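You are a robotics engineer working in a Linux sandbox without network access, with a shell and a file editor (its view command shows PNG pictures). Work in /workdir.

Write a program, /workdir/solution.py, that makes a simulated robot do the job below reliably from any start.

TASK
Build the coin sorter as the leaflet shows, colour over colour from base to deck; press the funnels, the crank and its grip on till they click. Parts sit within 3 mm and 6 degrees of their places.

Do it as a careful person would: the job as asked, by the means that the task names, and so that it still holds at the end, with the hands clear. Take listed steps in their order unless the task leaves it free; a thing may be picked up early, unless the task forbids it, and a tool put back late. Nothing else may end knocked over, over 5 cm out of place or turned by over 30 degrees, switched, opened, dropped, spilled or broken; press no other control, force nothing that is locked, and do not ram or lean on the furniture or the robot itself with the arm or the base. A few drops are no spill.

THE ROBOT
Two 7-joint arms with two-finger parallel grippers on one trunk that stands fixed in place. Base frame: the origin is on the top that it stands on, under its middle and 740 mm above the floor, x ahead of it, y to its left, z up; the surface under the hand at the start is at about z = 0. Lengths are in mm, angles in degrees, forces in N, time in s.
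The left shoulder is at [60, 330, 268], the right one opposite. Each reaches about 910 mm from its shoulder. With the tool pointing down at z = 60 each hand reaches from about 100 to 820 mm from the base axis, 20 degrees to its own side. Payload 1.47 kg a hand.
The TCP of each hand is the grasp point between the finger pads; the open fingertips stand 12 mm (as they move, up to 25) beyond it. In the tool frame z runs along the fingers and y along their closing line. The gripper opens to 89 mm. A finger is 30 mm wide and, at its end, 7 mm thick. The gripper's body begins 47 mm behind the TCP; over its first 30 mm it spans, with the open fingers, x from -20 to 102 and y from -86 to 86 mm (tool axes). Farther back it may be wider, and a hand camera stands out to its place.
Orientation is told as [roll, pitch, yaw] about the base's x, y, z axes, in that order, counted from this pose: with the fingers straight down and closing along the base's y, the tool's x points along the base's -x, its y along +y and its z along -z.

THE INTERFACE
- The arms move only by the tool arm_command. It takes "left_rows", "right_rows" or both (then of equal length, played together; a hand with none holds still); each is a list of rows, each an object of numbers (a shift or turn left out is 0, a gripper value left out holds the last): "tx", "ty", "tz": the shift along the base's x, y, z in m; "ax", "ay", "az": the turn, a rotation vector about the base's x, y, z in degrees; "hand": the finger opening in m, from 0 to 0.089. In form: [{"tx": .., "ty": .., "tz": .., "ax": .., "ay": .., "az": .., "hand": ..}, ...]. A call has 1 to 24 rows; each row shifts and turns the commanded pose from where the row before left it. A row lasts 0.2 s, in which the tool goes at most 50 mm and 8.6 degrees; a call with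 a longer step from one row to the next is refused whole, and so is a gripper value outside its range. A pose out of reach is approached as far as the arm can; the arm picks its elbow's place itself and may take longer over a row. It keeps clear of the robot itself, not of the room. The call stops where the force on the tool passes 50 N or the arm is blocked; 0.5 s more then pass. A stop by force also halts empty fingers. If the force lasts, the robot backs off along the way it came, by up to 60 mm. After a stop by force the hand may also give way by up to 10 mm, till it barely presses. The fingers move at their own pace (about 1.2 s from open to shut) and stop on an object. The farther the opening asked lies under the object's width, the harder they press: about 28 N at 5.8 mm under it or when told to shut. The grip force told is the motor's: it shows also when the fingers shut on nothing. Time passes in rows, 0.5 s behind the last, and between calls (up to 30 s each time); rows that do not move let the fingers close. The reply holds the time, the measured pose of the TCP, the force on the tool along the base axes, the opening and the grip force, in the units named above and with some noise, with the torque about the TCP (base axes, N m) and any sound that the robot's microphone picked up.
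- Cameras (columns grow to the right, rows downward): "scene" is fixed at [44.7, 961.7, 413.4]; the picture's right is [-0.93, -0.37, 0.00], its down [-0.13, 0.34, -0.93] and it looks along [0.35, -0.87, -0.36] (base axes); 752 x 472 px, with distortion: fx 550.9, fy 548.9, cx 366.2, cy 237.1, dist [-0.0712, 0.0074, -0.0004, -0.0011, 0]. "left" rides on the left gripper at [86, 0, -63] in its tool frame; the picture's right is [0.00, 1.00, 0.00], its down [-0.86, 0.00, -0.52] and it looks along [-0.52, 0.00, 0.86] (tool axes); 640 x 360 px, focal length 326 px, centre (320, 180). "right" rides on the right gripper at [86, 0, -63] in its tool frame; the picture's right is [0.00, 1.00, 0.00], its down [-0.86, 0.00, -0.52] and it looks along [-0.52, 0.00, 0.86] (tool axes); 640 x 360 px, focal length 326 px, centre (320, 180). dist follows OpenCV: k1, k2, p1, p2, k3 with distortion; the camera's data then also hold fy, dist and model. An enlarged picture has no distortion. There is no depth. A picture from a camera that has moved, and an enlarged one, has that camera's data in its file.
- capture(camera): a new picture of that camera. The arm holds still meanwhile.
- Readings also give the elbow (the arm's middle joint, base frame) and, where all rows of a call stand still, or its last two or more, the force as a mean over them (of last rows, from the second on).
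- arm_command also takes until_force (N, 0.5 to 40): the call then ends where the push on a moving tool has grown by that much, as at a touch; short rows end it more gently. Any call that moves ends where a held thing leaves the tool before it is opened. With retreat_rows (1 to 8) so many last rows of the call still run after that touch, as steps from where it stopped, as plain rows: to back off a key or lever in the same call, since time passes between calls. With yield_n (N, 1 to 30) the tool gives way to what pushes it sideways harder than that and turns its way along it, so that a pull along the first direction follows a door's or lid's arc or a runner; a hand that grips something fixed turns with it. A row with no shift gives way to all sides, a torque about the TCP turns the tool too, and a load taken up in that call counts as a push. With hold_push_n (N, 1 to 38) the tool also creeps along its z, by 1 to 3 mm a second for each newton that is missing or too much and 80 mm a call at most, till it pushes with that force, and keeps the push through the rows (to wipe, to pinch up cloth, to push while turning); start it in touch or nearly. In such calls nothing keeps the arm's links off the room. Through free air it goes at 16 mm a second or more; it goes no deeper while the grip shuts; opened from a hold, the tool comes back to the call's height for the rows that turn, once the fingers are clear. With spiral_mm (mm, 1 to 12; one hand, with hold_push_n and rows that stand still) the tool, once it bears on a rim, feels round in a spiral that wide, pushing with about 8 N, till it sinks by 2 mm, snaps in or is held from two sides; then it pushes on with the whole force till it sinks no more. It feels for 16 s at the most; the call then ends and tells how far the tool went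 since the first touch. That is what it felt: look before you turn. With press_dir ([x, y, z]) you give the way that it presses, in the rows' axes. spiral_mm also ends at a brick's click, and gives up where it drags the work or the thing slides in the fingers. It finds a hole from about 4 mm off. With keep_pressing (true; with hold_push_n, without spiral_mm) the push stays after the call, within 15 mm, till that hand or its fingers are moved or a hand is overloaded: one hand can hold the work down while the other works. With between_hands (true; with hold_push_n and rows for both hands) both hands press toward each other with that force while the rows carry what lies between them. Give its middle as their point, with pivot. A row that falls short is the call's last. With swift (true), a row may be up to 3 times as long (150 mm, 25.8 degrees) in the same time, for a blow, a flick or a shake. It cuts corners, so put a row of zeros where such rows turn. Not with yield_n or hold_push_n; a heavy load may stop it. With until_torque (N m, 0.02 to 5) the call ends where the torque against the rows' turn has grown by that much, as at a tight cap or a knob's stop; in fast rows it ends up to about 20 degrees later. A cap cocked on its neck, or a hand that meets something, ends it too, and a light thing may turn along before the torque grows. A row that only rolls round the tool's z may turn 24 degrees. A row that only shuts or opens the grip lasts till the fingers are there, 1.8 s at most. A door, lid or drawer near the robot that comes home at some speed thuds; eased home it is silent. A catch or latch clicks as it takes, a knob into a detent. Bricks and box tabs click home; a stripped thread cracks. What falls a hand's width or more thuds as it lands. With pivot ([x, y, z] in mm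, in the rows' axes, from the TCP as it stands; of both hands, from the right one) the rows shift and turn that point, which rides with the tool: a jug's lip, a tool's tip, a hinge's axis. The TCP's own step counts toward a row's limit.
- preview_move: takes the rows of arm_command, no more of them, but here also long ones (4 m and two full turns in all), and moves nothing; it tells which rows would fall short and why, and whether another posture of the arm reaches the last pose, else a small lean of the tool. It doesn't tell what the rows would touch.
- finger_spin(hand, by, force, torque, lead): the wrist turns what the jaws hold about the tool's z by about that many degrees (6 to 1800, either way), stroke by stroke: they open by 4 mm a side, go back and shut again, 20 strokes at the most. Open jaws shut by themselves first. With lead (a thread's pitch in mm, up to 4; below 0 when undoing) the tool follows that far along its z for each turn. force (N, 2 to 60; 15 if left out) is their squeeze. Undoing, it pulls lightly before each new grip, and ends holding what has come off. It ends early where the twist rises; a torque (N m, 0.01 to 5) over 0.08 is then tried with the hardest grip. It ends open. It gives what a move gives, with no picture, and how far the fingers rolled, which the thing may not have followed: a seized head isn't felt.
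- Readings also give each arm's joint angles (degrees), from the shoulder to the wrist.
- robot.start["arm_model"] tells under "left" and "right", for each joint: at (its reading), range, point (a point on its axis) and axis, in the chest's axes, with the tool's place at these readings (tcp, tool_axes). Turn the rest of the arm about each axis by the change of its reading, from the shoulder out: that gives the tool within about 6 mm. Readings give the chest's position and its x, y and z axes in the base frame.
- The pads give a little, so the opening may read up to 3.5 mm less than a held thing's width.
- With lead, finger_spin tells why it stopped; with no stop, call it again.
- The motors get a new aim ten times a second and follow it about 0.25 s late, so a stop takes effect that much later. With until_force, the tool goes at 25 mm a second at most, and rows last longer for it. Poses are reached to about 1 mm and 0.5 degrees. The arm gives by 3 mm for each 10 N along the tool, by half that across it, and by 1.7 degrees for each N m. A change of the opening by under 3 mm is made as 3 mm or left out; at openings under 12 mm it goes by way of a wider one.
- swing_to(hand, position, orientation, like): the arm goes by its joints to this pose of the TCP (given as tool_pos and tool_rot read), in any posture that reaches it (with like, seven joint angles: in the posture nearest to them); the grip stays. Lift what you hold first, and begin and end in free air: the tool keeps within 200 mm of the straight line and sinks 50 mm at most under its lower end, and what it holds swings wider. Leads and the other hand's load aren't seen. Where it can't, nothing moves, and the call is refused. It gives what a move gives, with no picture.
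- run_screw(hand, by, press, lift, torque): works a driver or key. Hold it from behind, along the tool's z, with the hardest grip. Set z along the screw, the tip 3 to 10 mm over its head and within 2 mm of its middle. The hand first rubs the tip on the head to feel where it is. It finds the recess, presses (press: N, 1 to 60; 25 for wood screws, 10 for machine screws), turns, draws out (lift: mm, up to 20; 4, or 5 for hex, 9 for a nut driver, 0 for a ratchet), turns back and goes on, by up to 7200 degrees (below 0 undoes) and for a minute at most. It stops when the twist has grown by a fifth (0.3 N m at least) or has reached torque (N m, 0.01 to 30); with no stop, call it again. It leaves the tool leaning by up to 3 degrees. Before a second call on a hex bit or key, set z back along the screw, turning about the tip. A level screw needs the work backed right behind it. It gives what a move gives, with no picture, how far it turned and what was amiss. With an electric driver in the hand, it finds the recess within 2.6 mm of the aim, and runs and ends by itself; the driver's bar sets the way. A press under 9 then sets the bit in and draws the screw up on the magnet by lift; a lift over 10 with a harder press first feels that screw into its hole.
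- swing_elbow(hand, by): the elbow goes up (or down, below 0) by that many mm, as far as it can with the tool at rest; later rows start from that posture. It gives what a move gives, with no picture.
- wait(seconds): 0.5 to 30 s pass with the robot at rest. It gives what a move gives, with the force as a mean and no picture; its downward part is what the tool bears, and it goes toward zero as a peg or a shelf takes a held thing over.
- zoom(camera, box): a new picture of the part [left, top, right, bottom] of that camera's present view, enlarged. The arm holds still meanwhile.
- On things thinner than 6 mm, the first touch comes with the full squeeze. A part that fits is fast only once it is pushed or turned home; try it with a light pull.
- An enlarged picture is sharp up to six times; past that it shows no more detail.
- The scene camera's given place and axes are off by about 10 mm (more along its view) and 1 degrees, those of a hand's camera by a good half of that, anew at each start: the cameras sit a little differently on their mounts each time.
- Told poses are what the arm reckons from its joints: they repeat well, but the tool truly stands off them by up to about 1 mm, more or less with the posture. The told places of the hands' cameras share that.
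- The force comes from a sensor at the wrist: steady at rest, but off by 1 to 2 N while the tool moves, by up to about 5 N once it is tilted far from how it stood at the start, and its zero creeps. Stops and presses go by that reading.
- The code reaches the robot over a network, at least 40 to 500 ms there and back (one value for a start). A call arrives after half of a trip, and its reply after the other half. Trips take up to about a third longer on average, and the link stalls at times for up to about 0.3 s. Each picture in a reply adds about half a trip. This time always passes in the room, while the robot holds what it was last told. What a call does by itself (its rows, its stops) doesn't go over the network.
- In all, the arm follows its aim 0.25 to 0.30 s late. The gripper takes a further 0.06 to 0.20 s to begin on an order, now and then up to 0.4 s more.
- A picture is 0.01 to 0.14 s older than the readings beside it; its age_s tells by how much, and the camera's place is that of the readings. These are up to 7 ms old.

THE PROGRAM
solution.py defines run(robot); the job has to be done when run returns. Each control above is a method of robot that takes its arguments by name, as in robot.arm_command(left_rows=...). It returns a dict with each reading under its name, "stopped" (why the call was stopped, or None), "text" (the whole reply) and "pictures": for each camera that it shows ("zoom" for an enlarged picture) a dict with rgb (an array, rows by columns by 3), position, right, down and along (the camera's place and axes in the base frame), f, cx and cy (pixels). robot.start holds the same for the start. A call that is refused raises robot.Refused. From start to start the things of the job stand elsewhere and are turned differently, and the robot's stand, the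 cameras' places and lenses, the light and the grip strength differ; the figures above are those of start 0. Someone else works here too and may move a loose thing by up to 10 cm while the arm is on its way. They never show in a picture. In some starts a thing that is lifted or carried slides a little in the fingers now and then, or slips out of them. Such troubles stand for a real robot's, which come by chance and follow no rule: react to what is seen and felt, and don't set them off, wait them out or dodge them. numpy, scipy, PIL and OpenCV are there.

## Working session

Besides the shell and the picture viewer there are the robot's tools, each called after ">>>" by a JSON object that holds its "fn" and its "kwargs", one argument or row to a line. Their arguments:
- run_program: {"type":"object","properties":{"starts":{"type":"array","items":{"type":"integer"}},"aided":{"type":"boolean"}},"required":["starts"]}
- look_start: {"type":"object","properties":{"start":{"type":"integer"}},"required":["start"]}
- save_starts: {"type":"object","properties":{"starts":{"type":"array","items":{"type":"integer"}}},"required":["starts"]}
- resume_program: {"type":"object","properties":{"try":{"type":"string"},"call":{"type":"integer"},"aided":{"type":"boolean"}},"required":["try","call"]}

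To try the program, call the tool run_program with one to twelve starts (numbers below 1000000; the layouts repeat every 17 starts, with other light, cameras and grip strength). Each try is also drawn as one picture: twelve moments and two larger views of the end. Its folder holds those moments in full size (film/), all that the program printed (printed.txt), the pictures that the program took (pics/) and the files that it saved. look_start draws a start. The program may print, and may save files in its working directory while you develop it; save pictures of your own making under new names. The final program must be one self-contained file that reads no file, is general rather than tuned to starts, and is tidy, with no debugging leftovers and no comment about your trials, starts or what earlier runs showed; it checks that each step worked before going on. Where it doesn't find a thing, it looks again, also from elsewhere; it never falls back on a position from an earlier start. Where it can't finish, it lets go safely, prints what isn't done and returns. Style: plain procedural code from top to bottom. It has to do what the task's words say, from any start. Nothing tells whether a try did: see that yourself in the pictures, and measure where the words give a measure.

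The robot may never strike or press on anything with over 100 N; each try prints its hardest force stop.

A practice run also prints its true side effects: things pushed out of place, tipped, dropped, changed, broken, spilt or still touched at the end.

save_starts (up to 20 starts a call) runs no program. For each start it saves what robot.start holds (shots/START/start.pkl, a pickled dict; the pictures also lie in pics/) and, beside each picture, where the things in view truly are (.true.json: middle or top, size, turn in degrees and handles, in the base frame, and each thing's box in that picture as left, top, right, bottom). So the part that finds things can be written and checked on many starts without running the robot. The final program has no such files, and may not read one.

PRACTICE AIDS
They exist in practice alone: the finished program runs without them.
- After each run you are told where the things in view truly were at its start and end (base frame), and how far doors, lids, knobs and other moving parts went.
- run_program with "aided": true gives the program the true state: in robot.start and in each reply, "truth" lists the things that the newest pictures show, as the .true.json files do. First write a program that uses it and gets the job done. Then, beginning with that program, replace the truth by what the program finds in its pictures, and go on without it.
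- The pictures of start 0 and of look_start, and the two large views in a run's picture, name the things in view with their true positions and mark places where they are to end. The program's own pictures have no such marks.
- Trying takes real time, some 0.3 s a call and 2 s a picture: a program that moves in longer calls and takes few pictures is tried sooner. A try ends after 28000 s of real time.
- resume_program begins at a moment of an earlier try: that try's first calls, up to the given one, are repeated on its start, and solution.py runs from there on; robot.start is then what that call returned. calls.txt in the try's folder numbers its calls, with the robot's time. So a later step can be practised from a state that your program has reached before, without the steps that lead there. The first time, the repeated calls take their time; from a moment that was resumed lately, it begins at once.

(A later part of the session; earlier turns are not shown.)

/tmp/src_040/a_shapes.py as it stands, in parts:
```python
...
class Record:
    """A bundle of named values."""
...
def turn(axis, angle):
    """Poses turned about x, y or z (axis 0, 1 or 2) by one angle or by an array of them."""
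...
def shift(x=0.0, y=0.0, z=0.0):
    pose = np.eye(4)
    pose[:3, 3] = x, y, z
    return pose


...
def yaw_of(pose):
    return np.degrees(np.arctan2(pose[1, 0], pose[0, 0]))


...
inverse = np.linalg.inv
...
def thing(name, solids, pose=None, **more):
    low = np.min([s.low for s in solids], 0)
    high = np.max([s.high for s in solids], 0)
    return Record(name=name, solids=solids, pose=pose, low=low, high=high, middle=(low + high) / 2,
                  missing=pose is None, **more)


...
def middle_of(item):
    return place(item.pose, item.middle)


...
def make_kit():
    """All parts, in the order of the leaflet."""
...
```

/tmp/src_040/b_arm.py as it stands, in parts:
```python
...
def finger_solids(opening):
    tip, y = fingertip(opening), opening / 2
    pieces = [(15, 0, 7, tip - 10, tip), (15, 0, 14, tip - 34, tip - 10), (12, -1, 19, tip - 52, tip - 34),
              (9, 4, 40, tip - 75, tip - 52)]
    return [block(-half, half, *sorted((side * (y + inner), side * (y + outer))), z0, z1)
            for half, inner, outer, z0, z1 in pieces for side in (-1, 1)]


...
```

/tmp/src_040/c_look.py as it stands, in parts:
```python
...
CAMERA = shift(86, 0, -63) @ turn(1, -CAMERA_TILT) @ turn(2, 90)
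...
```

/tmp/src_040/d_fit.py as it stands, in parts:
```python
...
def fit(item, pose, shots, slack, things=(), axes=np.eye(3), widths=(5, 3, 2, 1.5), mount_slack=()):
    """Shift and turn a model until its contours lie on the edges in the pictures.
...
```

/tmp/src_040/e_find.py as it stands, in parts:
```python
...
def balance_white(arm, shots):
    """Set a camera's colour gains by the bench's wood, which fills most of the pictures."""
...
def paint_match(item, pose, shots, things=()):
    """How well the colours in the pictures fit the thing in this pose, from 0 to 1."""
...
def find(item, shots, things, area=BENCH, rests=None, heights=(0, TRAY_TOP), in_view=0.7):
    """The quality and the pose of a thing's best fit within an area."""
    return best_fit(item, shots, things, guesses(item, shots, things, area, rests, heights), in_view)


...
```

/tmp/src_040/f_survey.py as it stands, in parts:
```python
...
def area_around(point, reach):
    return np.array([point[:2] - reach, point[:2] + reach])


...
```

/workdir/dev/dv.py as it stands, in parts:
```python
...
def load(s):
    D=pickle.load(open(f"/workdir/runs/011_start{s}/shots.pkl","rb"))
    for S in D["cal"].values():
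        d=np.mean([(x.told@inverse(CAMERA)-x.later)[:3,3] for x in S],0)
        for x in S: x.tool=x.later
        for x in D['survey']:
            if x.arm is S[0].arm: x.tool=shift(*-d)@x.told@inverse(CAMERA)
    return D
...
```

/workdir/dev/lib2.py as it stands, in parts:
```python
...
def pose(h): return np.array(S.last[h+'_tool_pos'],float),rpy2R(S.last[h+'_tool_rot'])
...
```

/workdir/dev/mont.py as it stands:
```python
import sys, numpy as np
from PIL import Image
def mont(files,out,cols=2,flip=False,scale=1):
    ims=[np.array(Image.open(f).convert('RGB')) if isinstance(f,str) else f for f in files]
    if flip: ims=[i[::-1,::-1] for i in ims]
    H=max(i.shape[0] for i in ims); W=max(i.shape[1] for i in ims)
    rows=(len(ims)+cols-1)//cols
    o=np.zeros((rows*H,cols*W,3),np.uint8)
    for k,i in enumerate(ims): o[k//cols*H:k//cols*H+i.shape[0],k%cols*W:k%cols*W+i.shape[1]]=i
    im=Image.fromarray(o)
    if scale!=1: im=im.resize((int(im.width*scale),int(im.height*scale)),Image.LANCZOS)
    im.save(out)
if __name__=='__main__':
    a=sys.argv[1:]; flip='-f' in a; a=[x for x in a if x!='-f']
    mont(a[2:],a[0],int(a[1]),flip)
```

>>> {"fn": "run_program", "kwargs": {
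  "starts": [484,485,486,487,488,489,490,491,492,493,494,495]
}}

```text
start 484: the program ran to its end; ended at 1649 s after 1024 calls; force stops 0; side effects: none; picture: runs/040_start484/film.png
truly, at the start (base frame, mm): sorter base middle [299.0, 146.0, 11.0], turned 99.0 degrees; dime sorting tube middle [343.0, -37.0, 40.0], turned 29.0 degrees; cent sorting tube middle [461.0, -12.0, 32.0], turned -147.0 degrees; nickel sorting tube middle [335.0, -234.0, 40.0], turned -90.0 degrees; quarter sorting tube middle [335.0, -102.0, 40.0], turned -90.0 degrees; sorter pillar middle [407.0, -36.0, 64.0], turned -90.0 degrees; sorter pillar middle [407.0, -102.0, 64.0], turned -90.0 degrees; sorter pillar middle [407.0, -168.0, 64.0], turned -90.0 degrees; sorter pillar middle [407.0, -234.0, 64.0], turned -90.0 degrees; sorting deck middle [430.0, 485.0, 37.0], turned -90.0 degrees; hopper ring middle [268.0, 343.0, 26.0], turned -90.0 degrees; star wheel middle [214.0, 531.0, 36.0], turned 115.0 degrees; dime funnel middle [263.0, -102.0, 21.0], turned -90.0 degrees; cent funnel middle [264.0, -181.0, 21.0], turned 151.0 degrees; nickel funnel middle [243.0, -3.0, 21.0], turned 4.0 degrees; quarter funnel middle [148.0, -153.0, 13.0], turned 137.0 degrees
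truly, at the end (base frame, mm): sorter base middle [299.0, 146.0, 11.0], turned 99.0 degrees; dime sorting tube middle [333.0, 121.0, 41.0], turned 40.0 degrees; cent sorting tube middle [325.0, 180.0, 41.0], turned -166.0 degrees; nickel sorting tube middle [265.0, 172.0, 41.0], turned -36.0 degrees; quarter sorting tube middle [275.0, 112.0, 41.0], turned -66.0 degrees; sorter pillar middle [217.0, 207.0, 64.0], turned -119.0 degrees; sorter pillar middle [361.0, 229.0, 64.0], turned -47.0 degrees; sorter pillar middle [383.0, 85.0, 64.0], turned 141.0 degrees; sorter pillar middle [238.0, 63.0, 64.0], turned -33.0 degrees; sorting deck middle [300.0, 147.0, 124.0], turned 99.0 degrees; hopper ring middle [301.0, 147.0, 131.0], turned -49.0 degrees; star wheel middle [300.0, 147.0, 141.0], turned 8.0 degrees; dime funnel middle [333.0, 121.0, 78.0], turned -62.0 degrees; cent funnel middle [325.0, 180.0, 78.0], turned -154.0 degrees; nickel funnel middle [265.0, 172.0, 78.0], turned -8.0 degrees; quarter funnel middle [275.0, 112.0, 78.0], turned -175.0 degrees
Setback: the right arm was stopped on its way (the held thing left the tool).
Setback: the right hand was stopped on its way (the held thing left the tool).
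The coin sorter is built.

start 485: the program ran to its end; ended at 1255 s after 896 calls; force stops 0; side effects: none; picture: runs/040_start485/film.png
truly, at the start (base frame, mm): sorter base middle [282.0, 140.0, 11.0], turned -9.0 degrees; dime sorting tube middle [485.0, -198.0, 12.0], turned -89.0 degrees; cent sorting tube middle [462.0, -73.0, 32.0], turned 119.0 degrees; nickel sorting tube middle [302.0, -222.0, 40.0], turned 177.0 degrees; quarter sorting tube middle [347.0, -120.0, 40.0], turned 72.0 degrees; sorter pillar middle [407.0, -36.0, 64.0], turned -90.0 degrees; sorter pillar middle [407.0, -102.0, 64.0], turned -90.0 degrees; sorter pillar middle [407.0, -168.0, 64.0], turned -90.0 degrees; sorter pillar middle [407.0, -234.0, 64.0], turned -90.0 degrees; sorting deck middle [430.0, 485.0, 37.0], turned -90.0 degrees; hopper ring middle [268.0, 343.0, 26.0], turned -90.0 degrees; star wheel middle [236.0, 538.0, 36.0], turned -156.0 degrees; dime funnel middle [330.0, -34.0, 21.0], turned 37.0 degrees; cent funnel middle [142.0, -187.0, 13.0], turned -30.0 degrees; nickel funnel middle [205.0, -89.0, 13.0], turned 42.0 degrees; quarter funnel middle [263.0, -168.0, 21.0], turned -90.0 degrees
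truly, at the end (base frame, mm): sorter base middle [282.0, 140.0, 11.0], turned -9.0 degrees; dime sorting tube middle [248.0, 115.0, 41.0], turned -179.0 degrees; cent sorting tube middle [307.0, 106.0, 41.0], turned 111.0 degrees; nickel sorting tube middle [317.0, 165.0, 41.0], turned -128.0 degrees; quarter sorting tube middle [258.0, 175.0, 41.0], turned 109.0 degrees; sorter pillar middle [199.0, 80.0, 64.0], turned -88.0 degrees; sorter pillar middle [342.0, 57.0, 64.0], turned -84.0 degrees; sorter pillar middle [366.0, 200.0, 64.0], turned -66.0 degrees; sorter pillar middle [222.0, 224.0, 64.0], turned -21.0 degrees; sorting deck middle [282.0, 140.0, 124.0], turned -9.0 degrees; hopper ring middle [283.0, 141.0, 131.0], turned -33.0 degrees; star wheel middle [283.0, 140.0, 141.0], turned 81.0 degrees; dime funnel middle [248.0, 115.0, 78.0], turned 63.0 degrees; cent funnel middle [307.0, 106.0, 78.0], turned -36.0 degrees; nickel funnel middle [317.0, 165.0, 78.0], turned 97.0 degrees; quarter funnel middle [258.0, 175.0, 78.0], turned -81.0 degrees
Setback: the green tube cannot be reached.
The coin sorter is built.

start 486: the program ran to its end; ended at 1417 s after 961 calls; force stops 0; side effects: none; picture: runs/040_start486/film.png
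truly, at the start (base frame, mm): sorter base middle [285.0, 136.0, 11.0], turned 83.0 degrees; dime sorting tube middle [335.0, -168.0, 40.0], turned -90.0 degrees; cent sorting tube middle [459.0, -127.0, 32.0], turned -149.0 degrees; nickel sorting tube middle [493.0, -210.0, 14.0], turned 86.0 degrees; quarter sorting tube middle [315.0, -114.0, 40.0], turned -96.0 degrees; sorter pillar middle [407.0, -36.0, 64.0], turned -90.0 degrees; sorter pillar middle [407.0, -102.0, 64.0], turned -90.0 degrees; sorter pillar middle [407.0, -168.0, 64.0], turned -90.0 degrees; sorter pillar middle [407.0, -234.0, 64.0], turned -90.0 degrees; sorting deck middle [430.0, 485.0, 37.0], turned -90.0 degrees; hopper ring middle [261.0, 370.0, 26.0], turned 88.0 degrees; star wheel middle [260.0, 510.0, 36.0], turned -90.0 degrees; dime funnel middle [263.0, -102.0, 21.0], turned -90.0 degrees; cent funnel middle [82.0, -185.0, 13.0], turned -178.0 degrees; nickel funnel middle [240.0, -31.0, 21.0], turned -157.0 degrees; quarter funnel middle [240.0, -221.0, 21.0], turned 79.0 degrees
truly, at the end (base frame, mm): sorter base middle [285.0, 136.0, 11.0], turned 83.0 degrees; dime sorting tube middle [312.0, 102.0, 41.0], turned -69.0 degrees; cent sorting tube middle [319.0, 162.0, 41.0], turned -118.0 degrees; nickel sorting tube middle [259.0, 169.0, 41.0], turned 45.0 degrees; quarter sorting tube middle [252.0, 110.0, 41.0], turned -61.0 degrees; sorter pillar middle [349.0, 54.0, 64.0], turned -56.0 degrees; sorter pillar middle [222.0, 217.0, 64.0], turned 132.0 degrees; sorter pillar middle [367.0, 199.0, 64.0], turned -45.0 degrees; sorter pillar middle [204.0, 72.0, 64.0], turned -36.0 degrees; sorting deck middle [286.0, 135.0, 124.0], turned 83.0 degrees; hopper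 ring middle [287.0, 135.0, 131.0], turned 151.0 degrees; star wheel middle [286.0, 135.0, 141.0], turned 175.0 degrees; dime funnel middle [312.0, 102.0, 78.0], turned -63.0 degrees; cent funnel middle [319.0, 162.0, 78.0], turned 45.0 degrees; nickel funnel middle [259.0, 169.0, 78.0], turned -98.0 degrees; quarter funnel middle [252.0, 110.0, 78.0], turned 152.0 degrees
Setback: the blue tube cannot be reached.
Setback: the left hand was stopped on its way (the held thing left the tool).
Setback: the pillar has slipped out.
The coin sorter is built.

start 487: the program ran to its end; ended at 1656 s after 925 calls; force stops 0; side effects: none; picture: runs/040_start487/film.png
truly, at the start (base frame, mm): sorter base middle [372.0, 144.0, 11.0], turned -82.0 degrees; dime sorting tube middle [314.0, -126.0, 40.0], turned 90.0 degrees; cent sorting tube middle [464.0, -215.0, 32.0], turned 75.0 degrees; nickel sorting tube middle [335.0, -234.0, 40.0], turned -90.0 degrees; quarter sorting tube middle [485.0, -58.0, 15.0], turned -92.0 degrees; sorter pillar middle [407.0, -36.0, 64.0], turned -90.0 degrees; sorter pillar middle [407.0, -102.0, 64.0], turned -90.0 degrees; sorter pillar middle [407.0, -168.0, 64.0], turned -90.0 degrees; sorter pillar middle [407.0, -234.0, 64.0], turned -90.0 degrees; sorting deck middle [430.0, 485.0, 37.0], turned -90.0 degrees; hopper ring middle [227.0, 371.0, 26.0], turned 91.0 degrees; star wheel middle [260.0, 510.0, 36.0], turned -90.0 degrees; dime funnel middle [263.0, -102.0, 21.0], turned -90.0 degrees; cent funnel middle [154.0, -215.0, 13.0], turned 72.0 degrees; nickel funnel middle [310.0, -10.0, 21.0], turned -104.0 degrees; quarter funnel middle [244.0, -168.0, 21.0], turned -120.0 degrees
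truly, at the end (base frame, mm): sorter base middle [372.0, 144.0, 11.0], turned -82.0 degrees; dime sorting tube middle [338.0, 170.0, 41.0], turned 115.0 degrees; cent sorting tube middle [346.0, 111.0, 41.0], turned 114.0 degrees; nickel sorting tube middle [405.0, 119.0, 41.0], turned -54.0 degrees; quarter sorting tube middle [397.0, 178.0, 41.0], turned -172.0 degrees; sorter pillar middle [290.0, 207.0, 64.0], turned -53.0 degrees; sorter pillar middle [454.0, 82.0, 64.0], turned -52.0 degrees; sorter pillar middle [310.0, 62.0, 64.0], turned -63.0 degrees; sorter pillar middle [435.0, 227.0, 64.0], turned 65.0 degrees; sorting deck middle [373.0, 144.0, 124.0], turned -82.0 degrees; hopper ring middle [373.0, 144.0, 131.0], turned -176.0 degrees; star wheel middle [373.0, 144.0, 141.0], turned -173.0 degrees; dime funnel middle [338.0, 170.0, 78.0], turned -65.0 degrees; cent funnel middle [346.0, 111.0, 78.0], turned -52.0 degrees; nickel funnel middle [405.0, 119.0, 78.0], turned -89.0 degrees; quarter funnel middle [397.0, 178.0, 78.0], turned 36.0 degrees
Setback: the grip does not lie as it did.
Setback: the orange tube cannot be reached.
The coin sorter is built.

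start 488: the program ran to its end; ended at 267 s after 166 calls; force stops 0; side effects: none; picture: runs/040_start488/film.png
truly, at the start (base frame, mm): sorter base middle [356.0, 126.0, 11.0], turned -93.0 degrees; dime sorting tube middle [315.0, -138.0, 40.0], turned 153.0 degrees; cent sorting tube middle [462.0, -191.0, 32.0], turned 36.0 degrees; nickel sorting tube middle [492.0, -269.0, 32.0], turned 19.0 degrees; quarter sorting tube middle [330.0, -55.0, 40.0], turned -173.0 degrees; sorter pillar middle [407.0, -36.0, 64.0], turned -90.0 degrees; sorter pillar middle [407.0, -102.0, 64.0], turned -90.0 degrees; sorter pillar middle [407.0, -168.0, 64.0], turned -90.0 degrees; sorter pillar middle [407.0, -234.0, 64.0], turned -90.0 degrees; sorting deck middle [419.0, 489.0, 37.0], turned -86.0 degrees; hopper ring middle [242.0, 313.0, 26.0], turned -89.0 degrees; star wheel middle [203.0, 452.0, 36.0], turned -84.0 degrees; dime funnel middle [263.0, -102.0, 21.0], turned -90.0 degrees; cent funnel middle [129.0, -145.0, 13.0], turned -165.0 degrees; nickel funnel middle [240.0, -40.0, 21.0], turned 172.0 degrees; quarter funnel middle [274.0, -203.0, 21.0], turned -80.0 degrees
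truly, at the end (base frame, mm): sorter base middle [356.0, 126.0, 11.0], turned -93.0 degrees; dime sorting tube middle [315.0, -138.0, 40.0], turned 153.0 degrees; cent sorting tube middle [462.0, -191.0, 32.0], turned 36.0 degrees; nickel sorting tube middle [492.0, -269.0, 32.0], turned 19.0 degrees; quarter sorting tube middle [330.0, -55.0, 40.0], turned -173.0 degrees; sorter pillar middle [407.0, -36.0, 64.0], turned -90.0 degrees; sorter pillar middle [407.0, -102.0, 64.0], turned -90.0 degrees; sorter pillar middle [407.0, -168.0, 64.0], turned -90.0 degrees; sorter pillar middle [407.0, -234.0, 64.0], turned -90.0 degrees; sorting deck middle [419.0, 489.0, 37.0], turned -86.0 degrees; hopper ring middle [242.0, 313.0, 26.0], turned -89.0 degrees; star wheel middle [203.0, 452.0, 36.0], turned -84.0 degrees; dime funnel middle [263.0, -102.0, 21.0], turned -90.0 degrees; cent funnel middle [129.0, -145.0, 13.0], turned -165.0 degrees; nickel funnel middle [240.0, -40.0, 21.0], turned 172.0 degrees; quarter funnel middle [274.0, -203.0, 21.0], turned -80.0 degrees
Stopped: the right camera cannot be calibrated on the base.
Not done: the green tube is not in place; the red tube is not in place; the blue tube is not in place; the orange tube is not in place; the green funnel is not in place; the red funnel is not in place; the blue funnel is not in place; the orange funnel is not in place; the pillar is not in place; the pillar is not in place; the pillar is not in place; the pillar is not in place; the deck is not in place; the hopper ring is not in place; the star wheel is not in place; the crank is not in place; the grip is not in place.

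start 489: the program ran to its end; ended at 1446 s after 858 calls; force stops 0; side effects: none; picture: runs/040_start489/film.png
truly, at the start (base frame, mm): sorter base middle [290.0, 94.0, 11.0], turned -99.0 degrees; dime sorting tube middle [438.0, -233.0, 13.0], turned -92.0 degrees; cent sorting tube middle [222.0, -137.0, 40.0], turned 156.0 degrees; nickel sorting tube middle [310.0, -280.0, 40.0], turned -70.0 degrees; quarter sorting tube middle [414.0, -104.0, 32.0], turned 164.0 degrees; sorter pillar middle [357.0, -86.0, 64.0], turned -90.0 degrees; sorter pillar middle [357.0, -152.0, 64.0], turned -90.0 degrees; sorter pillar middle [357.0, -218.0, 64.0], turned -90.0 degrees; sorter pillar middle [357.0, -284.0, 64.0], turned -90.0 degrees; sorting deck middle [380.0, 435.0, 37.0], turned -90.0 degrees; hopper ring middle [218.0, 293.0, 26.0], turned -90.0 degrees; star wheel middle [190.0, 464.0, 36.0], turned 66.0 degrees; dime funnel middle [276.0, -196.0, 21.0], turned 111.0 degrees; cent funnel middle [62.0, -235.0, 13.0], turned 80.0 degrees; nickel funnel middle [160.0, -86.0, 17.0], turned 110.0 degrees; quarter funnel middle [229.0, -280.0, 21.0], turned -19.0 degrees
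truly, at the end (base frame, mm): sorter base middle [291.0, 94.0, 11.0], turned -99.0 degrees; cent sorting tube middle [256.0, 69.0, 41.0], turned -162.0 degrees; nickel sorting tube middle [316.0, 59.0, 41.0], turned -3.0 degrees; quarter sorting tube middle [325.0, 118.0, 41.0], turned -145.0 degrees; sorter pillar middle [230.0, 177.0, 64.0], turned -83.0 degrees; sorter pillar middle [207.0, 33.0, 64.0], turned -82.0 degrees; sorter pillar middle [351.0, 10.0, 64.0], turned -83.0 degrees; sorter pillar middle [374.0, 154.0, 64.0], turned -24.0 degrees; sorting deck middle [292.0, 93.0, 124.0], turned -99.0 degrees; hopper ring middle [293.0, 93.0, 131.0], turned -24.0 degrees; star wheel middle [292.0, 93.0, 141.0], turned 81.0 degrees; dime funnel middle [265.0, 128.0, 78.0], turned 176.0 degrees; cent funnel middle [256.0, 69.0, 78.0], turned -16.0 degrees; nickel funnel middle [316.0, 59.0, 78.0], turned 117.0 degrees; quarter funnel middle [325.0, 118.0, 78.0], turned -86.0 degrees; sorter crank middle [288.0, 71.0, 168.0], turned -99.0 degrees
The coin sorter is built.

start 490: the program ran to its end; ended at 1403 s after 839 calls; force stops 0; side effects: none; picture: runs/040_start490/film.png
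truly, at the start (base frame, mm): sorter base middle [429.0, 128.0, 11.0], turned -79.0 degrees; dime sorting tube middle [335.0, -168.0, 40.0], turned -90.0 degrees; cent sorting tube middle [368.0, -53.0, 40.0], turned -172.0 degrees; nickel sorting tube middle [349.0, -229.0, 40.0], turned -98.0 degrees; quarter sorting tube middle [498.0, -268.0, 16.0], turned 89.0 degrees; sorter pillar middle [407.0, -36.0, 64.0], turned -90.0 degrees; sorter pillar middle [407.0, -102.0, 64.0], turned -90.0 degrees; sorter pillar middle [407.0, -168.0, 64.0], turned -90.0 degrees; sorter pillar middle [407.0, -234.0, 64.0], turned -90.0 degrees; sorting deck middle [430.0, 485.0, 37.0], turned -90.0 degrees; hopper ring middle [268.0, 343.0, 26.0], turned -90.0 degrees; star wheel middle [227.0, 501.0, 36.0], turned -150.0 degrees; dime funnel middle [206.0, -112.0, 13.0], turned -106.0 degrees; cent funnel middle [268.0, -217.0, 21.0], turned -154.0 degrees; nickel funnel middle [270.0, -17.0, 21.0], turned 5.0 degrees; quarter funnel middle [154.0, -188.0, 13.0], turned -44.0 degrees
truly, at the end (base frame, mm): sorter base middle [429.0, 128.0, 11.0], turned -79.0 degrees; dime sorting tube middle [394.0, 153.0, 41.0], turned -127.0 degrees; cent sorting tube middle [405.0, 93.0, 41.0], turned -135.0 degrees; nickel sorting tube middle [464.0, 104.0, 41.0], turned -59.0 degrees; quarter sorting tube middle [453.0, 163.0, 41.0], turned 35.0 degrees; sorter pillar middle [344.0, 187.0, 64.0], turned -62.0 degrees; sorter pillar middle [371.0, 43.0, 64.0], turned -62.0 degrees; sorter pillar middle [514.0, 70.0, 64.0], turned -58.0 degrees; sorter pillar middle [487.0, 213.0, 64.0], turned 60.0 degrees; sorting deck middle [430.0, 129.0, 124.0], turned -79.0 degrees; hopper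 ring middle [430.0, 129.0, 131.0], turned 14.0 degrees; star wheel middle [430.0, 128.0, 141.0], turned 102.0 degrees; dime funnel middle [394.0, 153.0, 78.0], turned 71.0 degrees; cent funnel middle [405.0, 93.0, 78.0], turned 41.0 degrees; nickel funnel middle [464.0, 104.0, 78.0], turned 65.0 degrees; quarter funnel middle [453.0, 163.0, 78.0], turned 46.0 degrees
Setback: the orange tube cannot be reached.
The coin sorter is built.

start 491: the program ran to its end; ended at 1364 s after 866 calls; force stops 0; side effects: none; picture: runs/040_start491/film.png
truly, at the start (base frame, mm): sorter base middle [351.0, 134.0, 11.0], turned -180.0 degrees; dime sorting tube middle [365.0, -209.0, 40.0], turned -23.0 degrees; cent sorting tube middle [460.0, -5.0, 32.0], turned 79.0 degrees; nickel sorting tube middle [206.0, -104.0, 32.0], turned -178.0 degrees; quarter sorting tube middle [464.0, -158.0, 32.0], turned 20.0 degrees; sorter pillar middle [407.0, -36.0, 64.0], turned -90.0 degrees; sorter pillar middle [407.0, -102.0, 64.0], turned -90.0 degrees; sorter pillar middle [407.0, -168.0, 64.0], turned -90.0 degrees; sorter pillar middle [407.0, -234.0, 64.0], turned -90.0 degrees; sorting deck middle [430.0, 485.0, 37.0], turned -90.0 degrees; hopper ring middle [268.0, 343.0, 26.0], turned -90.0 degrees; star wheel middle [218.0, 536.0, 36.0], turned -179.0 degrees; dime funnel middle [333.0, -19.0, 21.0], turned -149.0 degrees; cent funnel middle [145.0, -134.0, 13.0], turned 66.0 degrees; nickel funnel middle [462.0, -78.0, 17.0], turned 131.0 degrees; quarter funnel middle [217.0, -251.0, 19.0], turned -156.0 degrees
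truly, at the end (base frame, mm): sorter base middle [351.0, 133.0, 11.0], turned -180.0 degrees; quarter sorting tube middle [382.0, 104.0, 41.0], turned 56.0 degrees; sorter pillar middle [424.0, 207.0, 64.0], turned -77.0 degrees; sorter pillar middle [279.0, 60.0, 64.0], turned -90.0 degrees; sorter pillar middle [278.0, 206.0, 64.0], turned -68.0 degrees; sorter pillar middle [425.0, 61.0, 64.0], turned -55.0 degrees; sorting deck middle [352.0, 133.0, 124.0], turned -180.0 degrees; hopper ring middle [352.0, 133.0, 131.0], turned -10.0 degrees; star wheel middle [353.0, 133.0, 141.0], turned 91.0 degrees; dime funnel middle [381.0, 164.0, 78.0], turned -135.0 degrees; cent funnel middle [321.0, 163.0, 78.0], turned 96.0 degrees; nickel funnel middle [322.0, 103.0, 78.0], turned 105.0 degrees; quarter funnel middle [382.0, 104.0, 78.0], turned 24.0 degrees; sorter crank middle [331.0, 133.0, 168.0], turned -180.0 degrees; crank grip middle [309.0, 132.0, 184.0], turned -161.0 degrees; hopper parts board middle [360.0, 425.0, 10.0], turned -90.0 degrees
The coin sorter is built.

start 492: the program ran to its end; ended at 1283 s after 905 calls; force stops 0; side effects: none; picture: runs/040_start492/film.png
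truly, at the start (base frame, mm): sorter base middle [416.0, 115.0, 11.0], turned -94.0 degrees; dime sorting tube middle [361.0, -175.0, 40.0], turned -91.0 degrees; cent sorting tube middle [353.0, -53.0, 40.0], turned -74.0 degrees; nickel sorting tube middle [335.0, -234.0, 40.0], turned -90.0 degrees; quarter sorting tube middle [323.0, -116.0, 40.0], turned 106.0 degrees; sorter pillar middle [407.0, -36.0, 64.0], turned -90.0 degrees; sorter pillar middle [407.0, -102.0, 64.0], turned -90.0 degrees; sorter pillar middle [407.0, -168.0, 64.0], turned -90.0 degrees; sorter pillar middle [407.0, -234.0, 64.0], turned -90.0 degrees; sorting deck middle [425.0, 485.0, 37.0], turned -89.0 degrees; hopper ring middle [264.0, 342.0, 26.0], turned -89.0 degrees; star wheel middle [255.0, 509.0, 36.0], turned -89.0 degrees; dime funnel middle [263.0, -102.0, 21.0], turned -90.0 degrees; cent funnel middle [249.0, -195.0, 21.0], turned -110.0 degrees; nickel funnel middle [261.0, -7.0, 21.0], turned 157.0 degrees; quarter funnel middle [133.0, -140.0, 13.0], turned 132.0 degrees
truly, at the end (base frame, mm): sorter base middle [416.0, 115.0, 11.0], turned -94.0 degrees; dime sorting tube middle [388.0, 148.0, 41.0], turned -51.0 degrees; nickel sorting tube middle [444.0, 84.0, 41.0], turned -48.0 degrees; quarter sorting tube middle [449.0, 143.0, 41.0], turned 142.0 degrees; sorter pillar middle [495.0, 183.0, 64.0], turned 164.0 degrees; sorter pillar middle [349.0, 194.0, 64.0], turned -74.0 degrees; sorter pillar middle [338.0, 48.0, 64.0], turned -106.0 degrees; sorter pillar middle [484.0, 37.0, 64.0], turned -60.0 degrees; sorting deck middle [417.0, 115.0, 124.0], turned -94.0 degrees; hopper ring middle [417.0, 116.0, 131.0], turned 71.0 degrees; star wheel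 middle [418.0, 115.0, 141.0], turned -94.0 degrees; dime funnel middle [388.0, 148.0, 78.0], turned -62.0 degrees; cent funnel middle [384.0, 88.0, 78.0], turned -139.0 degrees; nickel funnel middle [444.0, 84.0, 78.0], turned 167.0 degrees; quarter funnel middle [449.0, 143.0, 78.0], turned 177.0 degrees; sorter crank middle [416.0, 93.0, 168.0], turned -94.0 degrees
Setback: the star wheel does not lie as it did.
The coin sorter is built.

start 493: the program ran to its end; ended at 2084 s after 1034 calls; force stops 0; side effects: none; picture: runs/040_start493/film.png
truly, at the start (base frame, mm): sorter base middle [345.0, 90.0, 11.0], turned -90.0 degrees; dime sorting tube middle [360.0, -58.0, 40.0], turned 50.0 degrees; cent sorting tube middle [464.0, -150.0, 32.0], turned 115.0 degrees; nickel sorting tube middle [335.0, -284.0, 40.0], turned -90.0 degrees; quarter sorting tube middle [364.0, -124.0, 40.0], turned 73.0 degrees; sorter pillar middle [407.0, -86.0, 64.0], turned -90.0 degrees; sorter pillar middle [407.0, -152.0, 64.0], turned -90.0 degrees; sorter pillar middle [407.0, -218.0, 64.0], turned -90.0 degrees; sorter pillar middle [407.0, -284.0, 64.0], turned -90.0 degrees; sorting deck middle [430.0, 435.0, 37.0], turned -90.0 degrees; hopper ring middle [268.0, 293.0, 26.0], turned -90.0 degrees; star wheel middle [222.0, 480.0, 36.0], turned -18.0 degrees; dime funnel middle [257.0, -138.0, 21.0], turned -147.0 degrees; cent funnel middle [273.0, -282.0, 21.0], turned -18.0 degrees; nickel funnel middle [251.0, -64.0, 21.0], turned -166.0 degrees; quarter funnel middle [166.0, -239.0, 13.0], turned -166.0 degrees
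truly, at the end (base frame, mm): sorter base middle [345.0, 90.0, 11.0], turned -90.0 degrees; dime sorting tube middle [315.0, 120.0, 41.0], turned 62.0 degrees; cent sorting tube middle [315.0, 60.0, 41.0], turned 130.0 degrees; nickel sorting tube middle [375.0, 61.0, 41.0], turned -45.0 degrees; quarter sorting tube middle [375.0, 120.0, 41.0], turned 35.0 degrees; sorter pillar middle [272.0, 17.0, 64.0], turned -77.0 degrees; sorter pillar middle [426.0, -159.0, 65.0], turned -102.0 degrees; sorter pillar middle [418.0, 163.0, 64.0], turned -57.0 degrees; sorter pillar middle [272.0, 163.0, 64.0], turned -26.0 degrees; sorting deck middle [430.0, 435.0, 37.0], turned -90.0 degrees; hopper ring middle [268.0, 293.0, 26.0], turned -90.0 degrees; star wheel middle [222.0, 480.0, 36.0], turned -18.0 degrees; dime funnel middle [315.0, 120.0, 78.0], turned -102.0 degrees; cent funnel middle [315.0, 60.0, 78.0], turned 30.0 degrees; nickel funnel middle [375.0, 61.0, 78.0], turned -102.0 degrees; quarter funnel middle [375.0, 120.0, 78.0], turned -180.0 degrees
Setback: the right arm was stopped on its way (the held thing left the tool).
Setback: the right hand was stopped on its way (the held thing left the tool).
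Setback: the pillar is not to be found.
Setback: the pillar is not to be found.
Setback: the pillar is not to be found.
Setback: the pillar is not to be found.
Setback: the pillar is not to be found.
Setback: the pillar is not to be found.
Setback: the pillar is not to be found.
Stopped: the pillar could not be put in.
Not done: the pillar is not in place; the deck is not in place; the hopper ring is not in place; the star wheel is not in place; the crank is not in place; the grip is not in place.

start 494: the program ran to its end; ended at 1722 s after 1266 calls; force stops 0; side effects: none; picture: runs/040_start494/film.png
truly, at the start (base frame, mm): sorter base middle [286.0, 30.0, 11.0], turned -169.0 degrees; dime sorting tube middle [355.0, -145.0, 40.0], turned -9.0 degrees; cent sorting tube middle [462.0, -158.0, 32.0], turned -5.0 degrees; nickel sorting tube middle [335.0, -334.0, 40.0], turned -90.0 degrees; quarter sorting tube middle [324.0, -228.0, 40.0], turned -24.0 degrees; sorter pillar middle [407.0, -136.0, 64.0], turned -90.0 degrees; sorter pillar middle [407.0, -202.0, 64.0], turned -90.0 degrees; sorter pillar middle [407.0, -268.0, 64.0], turned -90.0 degrees; sorter pillar middle [407.0, -334.0, 64.0], turned -90.0 degrees; sorting deck middle [430.0, 385.0, 37.0], turned -90.0 degrees; hopper ring middle [268.0, 243.0, 26.0], turned -90.0 degrees; star wheel middle [201.0, 380.0, 36.0], turned -5.0 degrees; dime funnel middle [263.0, -202.0, 21.0], turned -90.0 degrees; cent funnel middle [172.0, -228.0, 13.0], turned -63.0 degrees; nickel funnel middle [212.0, -132.0, 18.0], turned -115.0 degrees; quarter funnel middle [247.0, -300.0, 21.0], turned -170.0 degrees
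truly, at the end (base frame, mm): sorter base middle [286.0, 30.0, 11.0], turned -169.0 degrees; cent sorting tube middle [250.0, 54.0, 41.0], turned -9.0 degrees; nickel sorting tube middle [262.0, -5.0, 41.0], turned -52.0 degrees; quarter sorting tube middle [322.0, 7.0, 41.0], turned 86.0 degrees; sorter pillar middle [343.0, 116.0, 64.0], turned -33.0 degrees; sorter pillar middle [372.0, -27.0, 64.0], turned -58.0 degrees; sorter pillar middle [200.0, 87.0, 64.0], turned -26.0 degrees; sorter pillar middle [229.0, -56.0, 64.0], turned -45.0 degrees; sorting deck middle [286.0, 29.0, 124.0], turned -168.0 degrees; hopper ring middle [287.0, 30.0, 131.0], turned 34.0 degrees; star wheel middle [286.0, 29.0, 141.0], turned -78.0 degrees; dime funnel middle [309.0, 66.0, 78.0], turned -58.0 degrees; cent funnel middle [250.0, 54.0, 78.0], turned 56.0 degrees; nickel funnel middle [262.0, -5.0, 78.0], turned 135.0 degrees; quarter funnel middle [322.0, 7.0, 78.0], turned -49.0 degrees; sorter crank middle [265.0, 25.0, 168.0], turned -168.0 degrees
Setback: the grip does not go in.
Setback: the grip does not go in.
The coin sorter is built.

start 495: the program ran to its end; ended at 1771 s after 986 calls; force stops 0; side effects: none; picture: runs/040_start495/film.png
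truly, at the start (base frame, mm): sorter base middle [343.0, 145.0, 11.0], turned -82.0 degrees; dime sorting tube middle [360.0, -184.0, 40.0], turned 79.0 degrees; cent sorting tube middle [464.0, -60.0, 32.0], turned 69.0 degrees; nickel sorting tube middle [335.0, -234.0, 40.0], turned -90.0 degrees; quarter sorting tube middle [355.0, -60.0, 40.0], turned -23.0 degrees; sorter pillar middle [407.0, -36.0, 64.0], turned -90.0 degrees; sorter pillar middle [407.0, -102.0, 64.0], turned -90.0 degrees; sorter pillar middle [407.0, -168.0, 64.0], turned -90.0 degrees; sorter pillar middle [407.0, -234.0, 64.0], turned -90.0 degrees; sorting deck middle [430.0, 485.0, 37.0], turned -90.0 degrees; hopper ring middle [251.0, 362.0, 26.0], turned -8.0 degrees; star wheel middle [260.0, 510.0, 36.0], turned -90.0 degrees; dime funnel middle [464.0, -232.0, 13.0], turned 17.0 degrees; cent funnel middle [270.0, -171.0, 21.0], turned -148.0 degrees; nickel funnel middle [287.0, -8.0, 21.0], turned 60.0 degrees; quarter funnel middle [141.0, -192.0, 13.0], turned 37.0 degrees
truly, at the end (base frame, mm): sorter base middle [343.0, 145.0, 11.0], turned -82.0 degrees; dime sorting tube middle [310.0, 171.0, 41.0], turned 132.0 degrees; nickel sorting tube middle [377.0, 120.0, 41.0], turned -46.0 degrees; quarter sorting tube middle [369.0, 179.0, 41.0], turned 31.0 degrees; sorter pillar middle [261.0, 208.0, 64.0], turned -53.0 degrees; sorter pillar middle [426.0, 83.0, 64.0], turned -37.0 degrees; sorter pillar middle [281.0, 63.0, 64.0], turned -48.0 degrees; sorter pillar middle [406.0, 227.0, 64.0], turned 88.0 degrees; sorting deck middle [344.0, 145.0, 124.0], turned -82.0 degrees; hopper ring middle [344.0, 145.0, 131.0], turned 77.0 degrees; star wheel middle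 [344.0, 145.0, 141.0], turned -171.0 degrees; dime funnel middle [310.0, 171.0, 78.0], turned 69.0 degrees; cent funnel middle [318.0, 112.0, 78.0], turned 171.0 degrees; nickel funnel middle [377.0, 120.0, 78.0], turned 107.0 degrees; quarter funnel middle [369.0, 179.0, 78.0], turned -118.0 degrees; sorter crank middle [347.0, 123.0, 168.0], turned -82.0 degrees
Setback: the right hand was stopped on its way (the held thing left the tool).
Setback: the grip does not lie as it did.
The coin sorter is built.
```

```bash
cd /workdir; cd runs/040_start488; ls pics | grep png | sort -n | tr '\n' ' '; python - <<'E'
import cv2,numpy as np,glob,os
F=sorted(glob.glob('pics/*.png'))[3:]
ims=[]
for f in F:
    im=cv2.resize(cv2.imread(f),(320,180),interpolation=cv2.INTER_AREA); cv2.putText(im,os.path.basename(f)[:-4],(4,14),0,.45,(0,255,255),1); ims.append(im)
while len(ims)%5: ims.append(ims[0]*0)
cv2.imwrite('/tmp/v.png',np.vstack([np.hstack(ims[i:i+5]) for i in range(0,len(ims),5)]))
E
```

```text
000_left.png 000_right.png 000_scene.png 018_right.png 021_right.png 027_right.png 032_right.png 044_left.png 048_left.png 051_left.png 056_left.png 061_zoom.png 071_zoom.png 081_zoom.png 090_zoom.png 095_zoom.png 105_zoom.png 112_zoom.png 119_zoom.png 125_zoom.png 133_zoom.png 138_zoom.png 144_zoom.png 152_zoom.png 158_zoom.png 164_zoom.png 170_zoom.png 175_zoom.png 180_zoom.png 188_zoom.png 193_zoom.png 
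```

View /tmp/v.png

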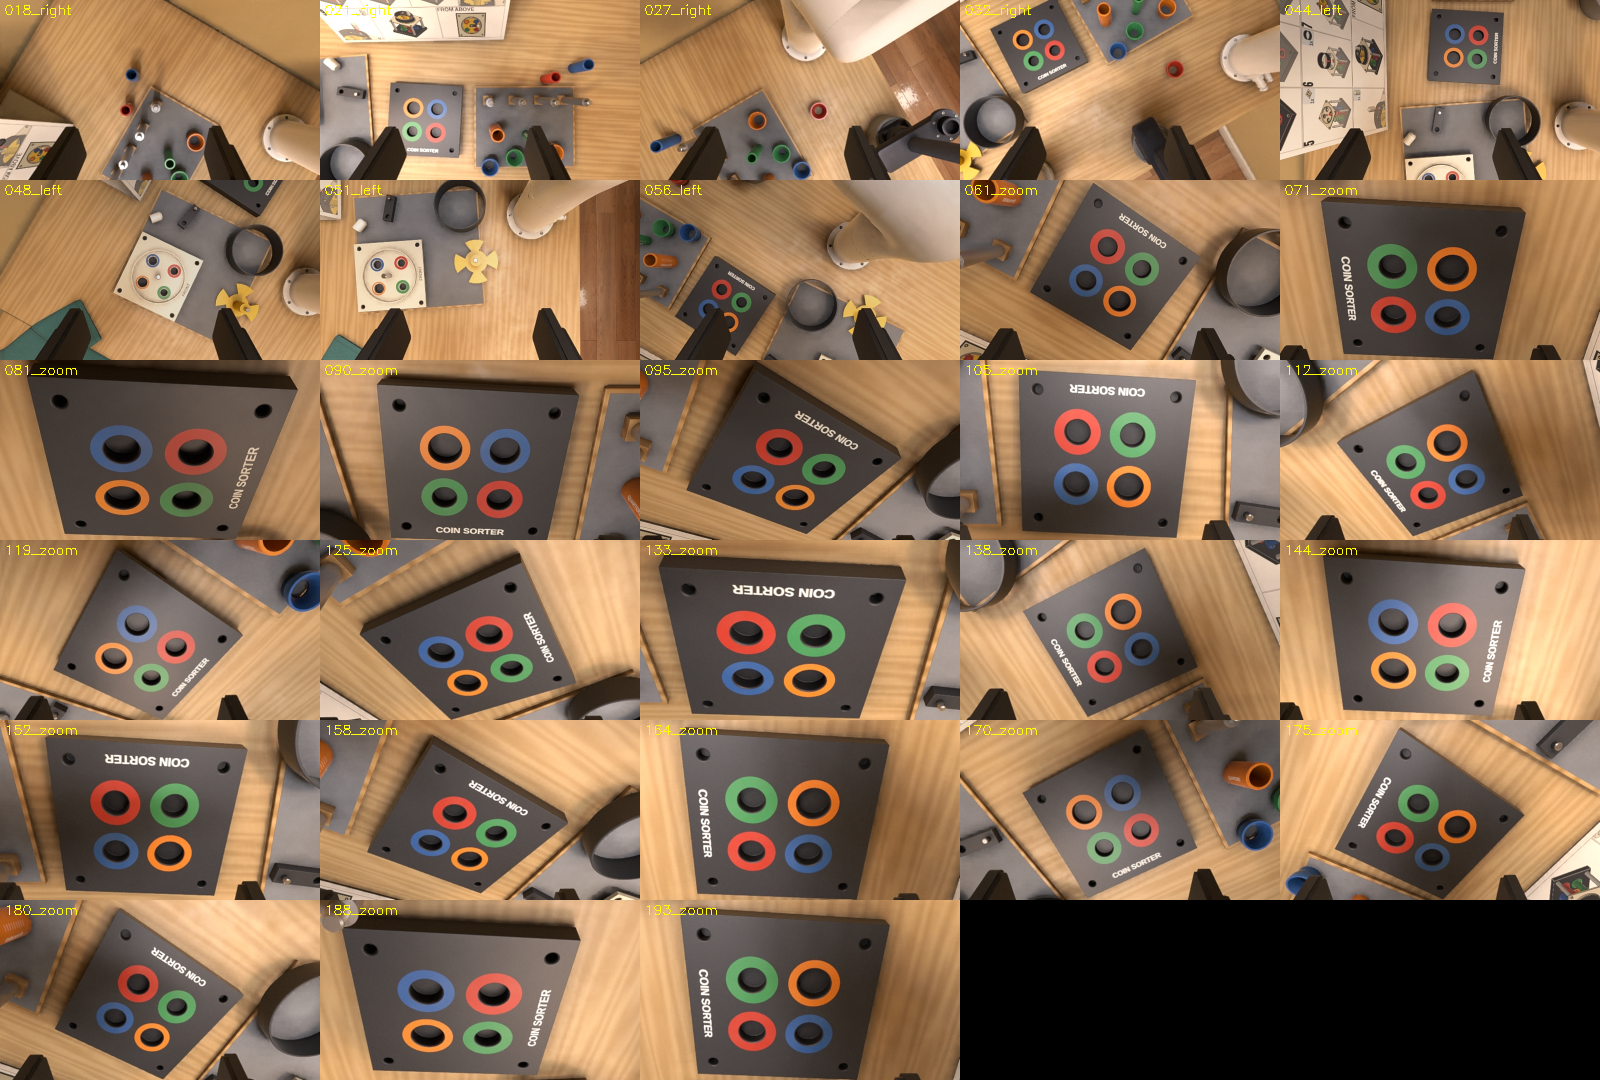

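View /workdir/runs/040_start493/film.png

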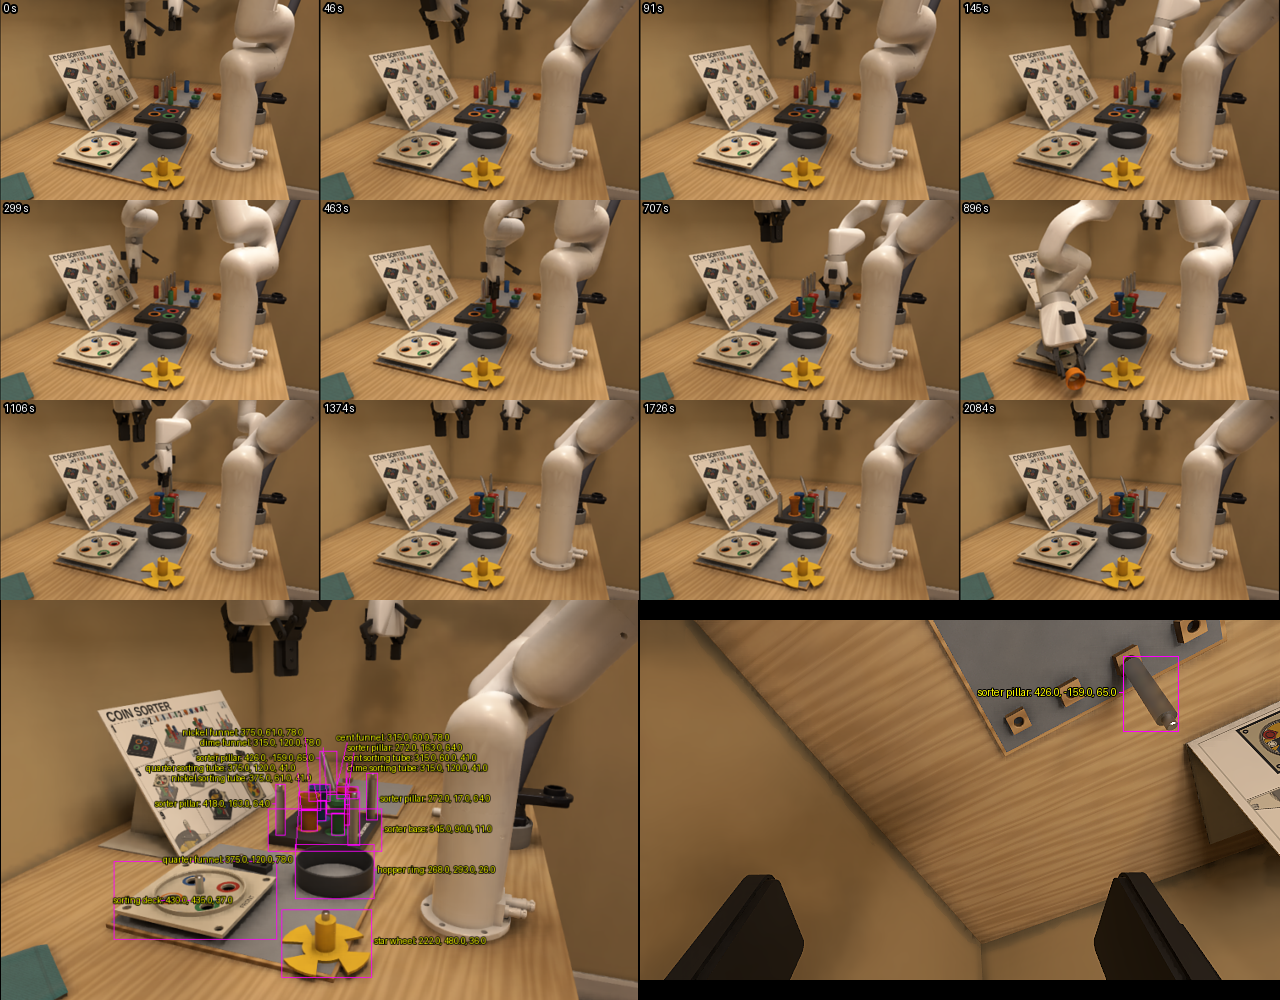

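```bash
cd /workdir/dev; cat > pc.py <<'E'
from dv import *
import json,os
def newarm(name): return Record(name=name,mount=np.eye(4),gains=np.ones(3),load=None,refused=[])
def pic(d,n,arm,opening=88):
    f=glob.glob(f'/workdir/runs/{d}/pics/{int(n):03d}_*.json')[0]
    J=json.load(open(f)); cam=np.eye(4)
    R=np.c_[J['right'],J['down'],J['along']]; u,_,v=np.linalg.svd(R); cam[:3,:3]=u@v; cam[:3,3]=J['position']
    tool=cam@inverse(CAMERA)
    return Record(arm=arm,rgb=cv2.imread(f[:-4]+'png')[...,::-1].copy(),tool=tool,focal=J['f'],centre=np.array([J['cx'],J['cy']])-.5,fingers=thing('fingers',finger_solids(opening),tool),layers={},n=n)
def nums(d): return sorted({int(os.path.basename(f).split('_')[0]) for f in glob.glob(f'/workdir/runs/{d}/pics/*.png')})[1:]
E
cat > t72.py <<'E'
from pc import *
d='040_start488'; N=nums(d); R,L=newarm('right'),newarm('left')
over=[pic(d,n,R) for n in N[:4]]; balance_white(R,over); print(R.gains)
base=make_kit()[0]; base.pose=shift(356,126,0)@turn(2,-93); base.missing=False
S=over+[pic(d,n,R) for n in N[13:18]]
sight=[(s,*find(base,[s],[],area_around(middle_of(base),95),heights=(0,))) for s in S]
for s,q,p in sight: print(s.n,round(q,2),None if p is None else (p[:3,3],round(yaw_of(p),1),'paint',round(paint_match(base,p,[s]),2),'share',round(fit(base,p,[s],[.01]*6,widths=[1.5])[1],2)))
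good=[s for s,q,p in sight if q>.3]
for w in ((20,14,10,8),(8,5,3,2,1.5),(8,5,3,2,1.5)):
    base.pose,sh=fit(base,base.pose,good,[3,3,.01,.01,.01,2],widths=w,mount_slack=[4,4,6,1,1,1]); print(sh,base.pose[:3,3],yaw_of(base.pose),R.mount[:3,3],Rotation.from_matrix(R.mount[:3,:3]).as_rotvec(degrees=True))
E
OMP_NUM_THREADS=1 python t72.py &
ls ../runs/040_start493/pics | grep png | sort -n | tr '\n' ' ' | cut -c1-2500; wait
```

```text
000_left.png 000_right.png 000_scene.png 015_right.png 018_right.png 025_right.png 030_right.png 041_left.png 046_left.png 051_left.png 056_left.png 061_zoom.png 068_zoom.png 075_zoom.png 082_zoom.png 088_zoom.png 098_zoom.png 104_zoom.png 111_zoom.png 117_zoom.png 125_zoom.png 130_zoom.png 135_zoom.png 139_zoom.png 145_zoom.png 149_zoom.png 154_zoom.png 157_zoom.png 162_zoom.png 171_zoom.png 175_zoom.png 180_zoom.png 185_zoom.png 191_zoom.png 194_zoom.png 205_left.png 213_zoom.png 217_zoom.png 221_zoom.png 233_left.png 256_left.png 263_zoom.png 267_zoom.png 281_left.png 304_left.png 311_zoom.png 314_zoom.png 327_right.png 340_right.png 345_zoom.png 348_zoom.png 360_right.png 372_right.png 380_zoom.png 383_zoom.png 396_right.png 420_zoom.png 423_zoom.png 435_right.png 462_zoom.png 466_zoom.png 477_right.png 501_zoom.png 504_zoom.png 519_right.png 524_right.png 528_zoom.png 532_zoom.png 544_zoom.png 547_zoom.png 559_left.png 567_zoom.png 573_left.png 579_left.png 582_zoom.png 587_zoom.png 593_zoom.png 596_zoom.png 610_left.png 642_zoom.png 645_zoom.png 658_right.png 670_right.png 674_right.png 678_right.png 683_zoom.png 686_zoom.png 698_right.png 710_right.png 714_zoom.png 717_zoom.png 729_right.png 733_right.png 736_zoom.png 740_zoom.png 744_zoom.png 748_zoom.png 751_zoom.png 756_zoom.png 760_right.png 764_right.png 771_right.png 775_right.png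 785_left.png 788_left.png 792_left.png 796_left.png 805_zoom.png 808_zoom.png 813_zoom.png 817_zoom.png 823_zoom.png 831_zoom.png 835_right.png 839_right.png 844_right.png 848_right.png 856_left.png 860_left.png 864_left.png 869_left.png 877_zoom.png 880_zoom.png 892_right.png 915_right.png 921_right.png 925_right.png 931_right.png 935_right.png 941_left.png 944_left.png 948_left.png 953_left.png 958_right.png 962_right.png 967_right.png 971_right.png 979_left.png 983_left.png 987_left.png 991_left.png 1000_right.png 1004_right.png 1010_right.png 1014_right.png 1020_left.png 1023_left.png 1027_left.png 1032_left.png 1037_zoom.png 1041_zoom.png 1048_right.png 1052_right.png 1057_right.png 1061_right.png 1069_left.png 1073_left.png 1077_left.png 1081_left.png 1085_zoom.png 1089_zoom.png 
[0.9 1.  1.1]
18 0.0 None
21 0.48 (array([353.99, 143.18,  -6.38]), np.float64(-93.1), 'paint', np.float32(0.75), 'share', np.float64(0.83))
27 0.0 None
32 0.51 (array([361.65, 142.24,  -5.6 ]), np.float64(-93.4), 'paint', np.float32(0.75), 'share', np.float64(0.74))
105 0.54 (array([361.92, 112.18,  -8.02]), np.float64(-93.4), 'paint', np.float32(0.88), 'share', np.float64(0.76))
112 0.51 (array([341.52, 127.31,  -6.38]), np.float64(-93.6), 'paint', np.float32(0.93), 'share', np.float64(0.71))
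119 0.52 (array([365.43, 139.47,  -5.92]), np.float64(-93.6), 'paint', np.float32(0.99), 'share', np.float64(0.72))
125 0.44 (array([374.46, 126.82,  -3.19]), np.float64(-93.6), 'paint', np.float32(0.77), 'share', np.float64(0.65))
133 0.46 (array([366.51, 112.49,  -4.68]), np.float64(-93.9), 'paint', np.float32(0.75), 'share', np.float64(0.67))
0.30874548941424224 [359.27 128.95  -0.  ] -93.48292674287643 [ 3.83  2.18 -8.7 ] [0.62 1.17 0.38]
0.6942986361523665 [357.15 126.9    0.  ] -92.9952998663941 [  7.65  -0.92 -10.08] [ 0.38  1.14 -0.17]
0.6937066280852794 [357.16 126.89   0.  ] -92.99957368919883 [  7.71  -0.98 -10.07] [ 0.37  1.13 -0.17]
```

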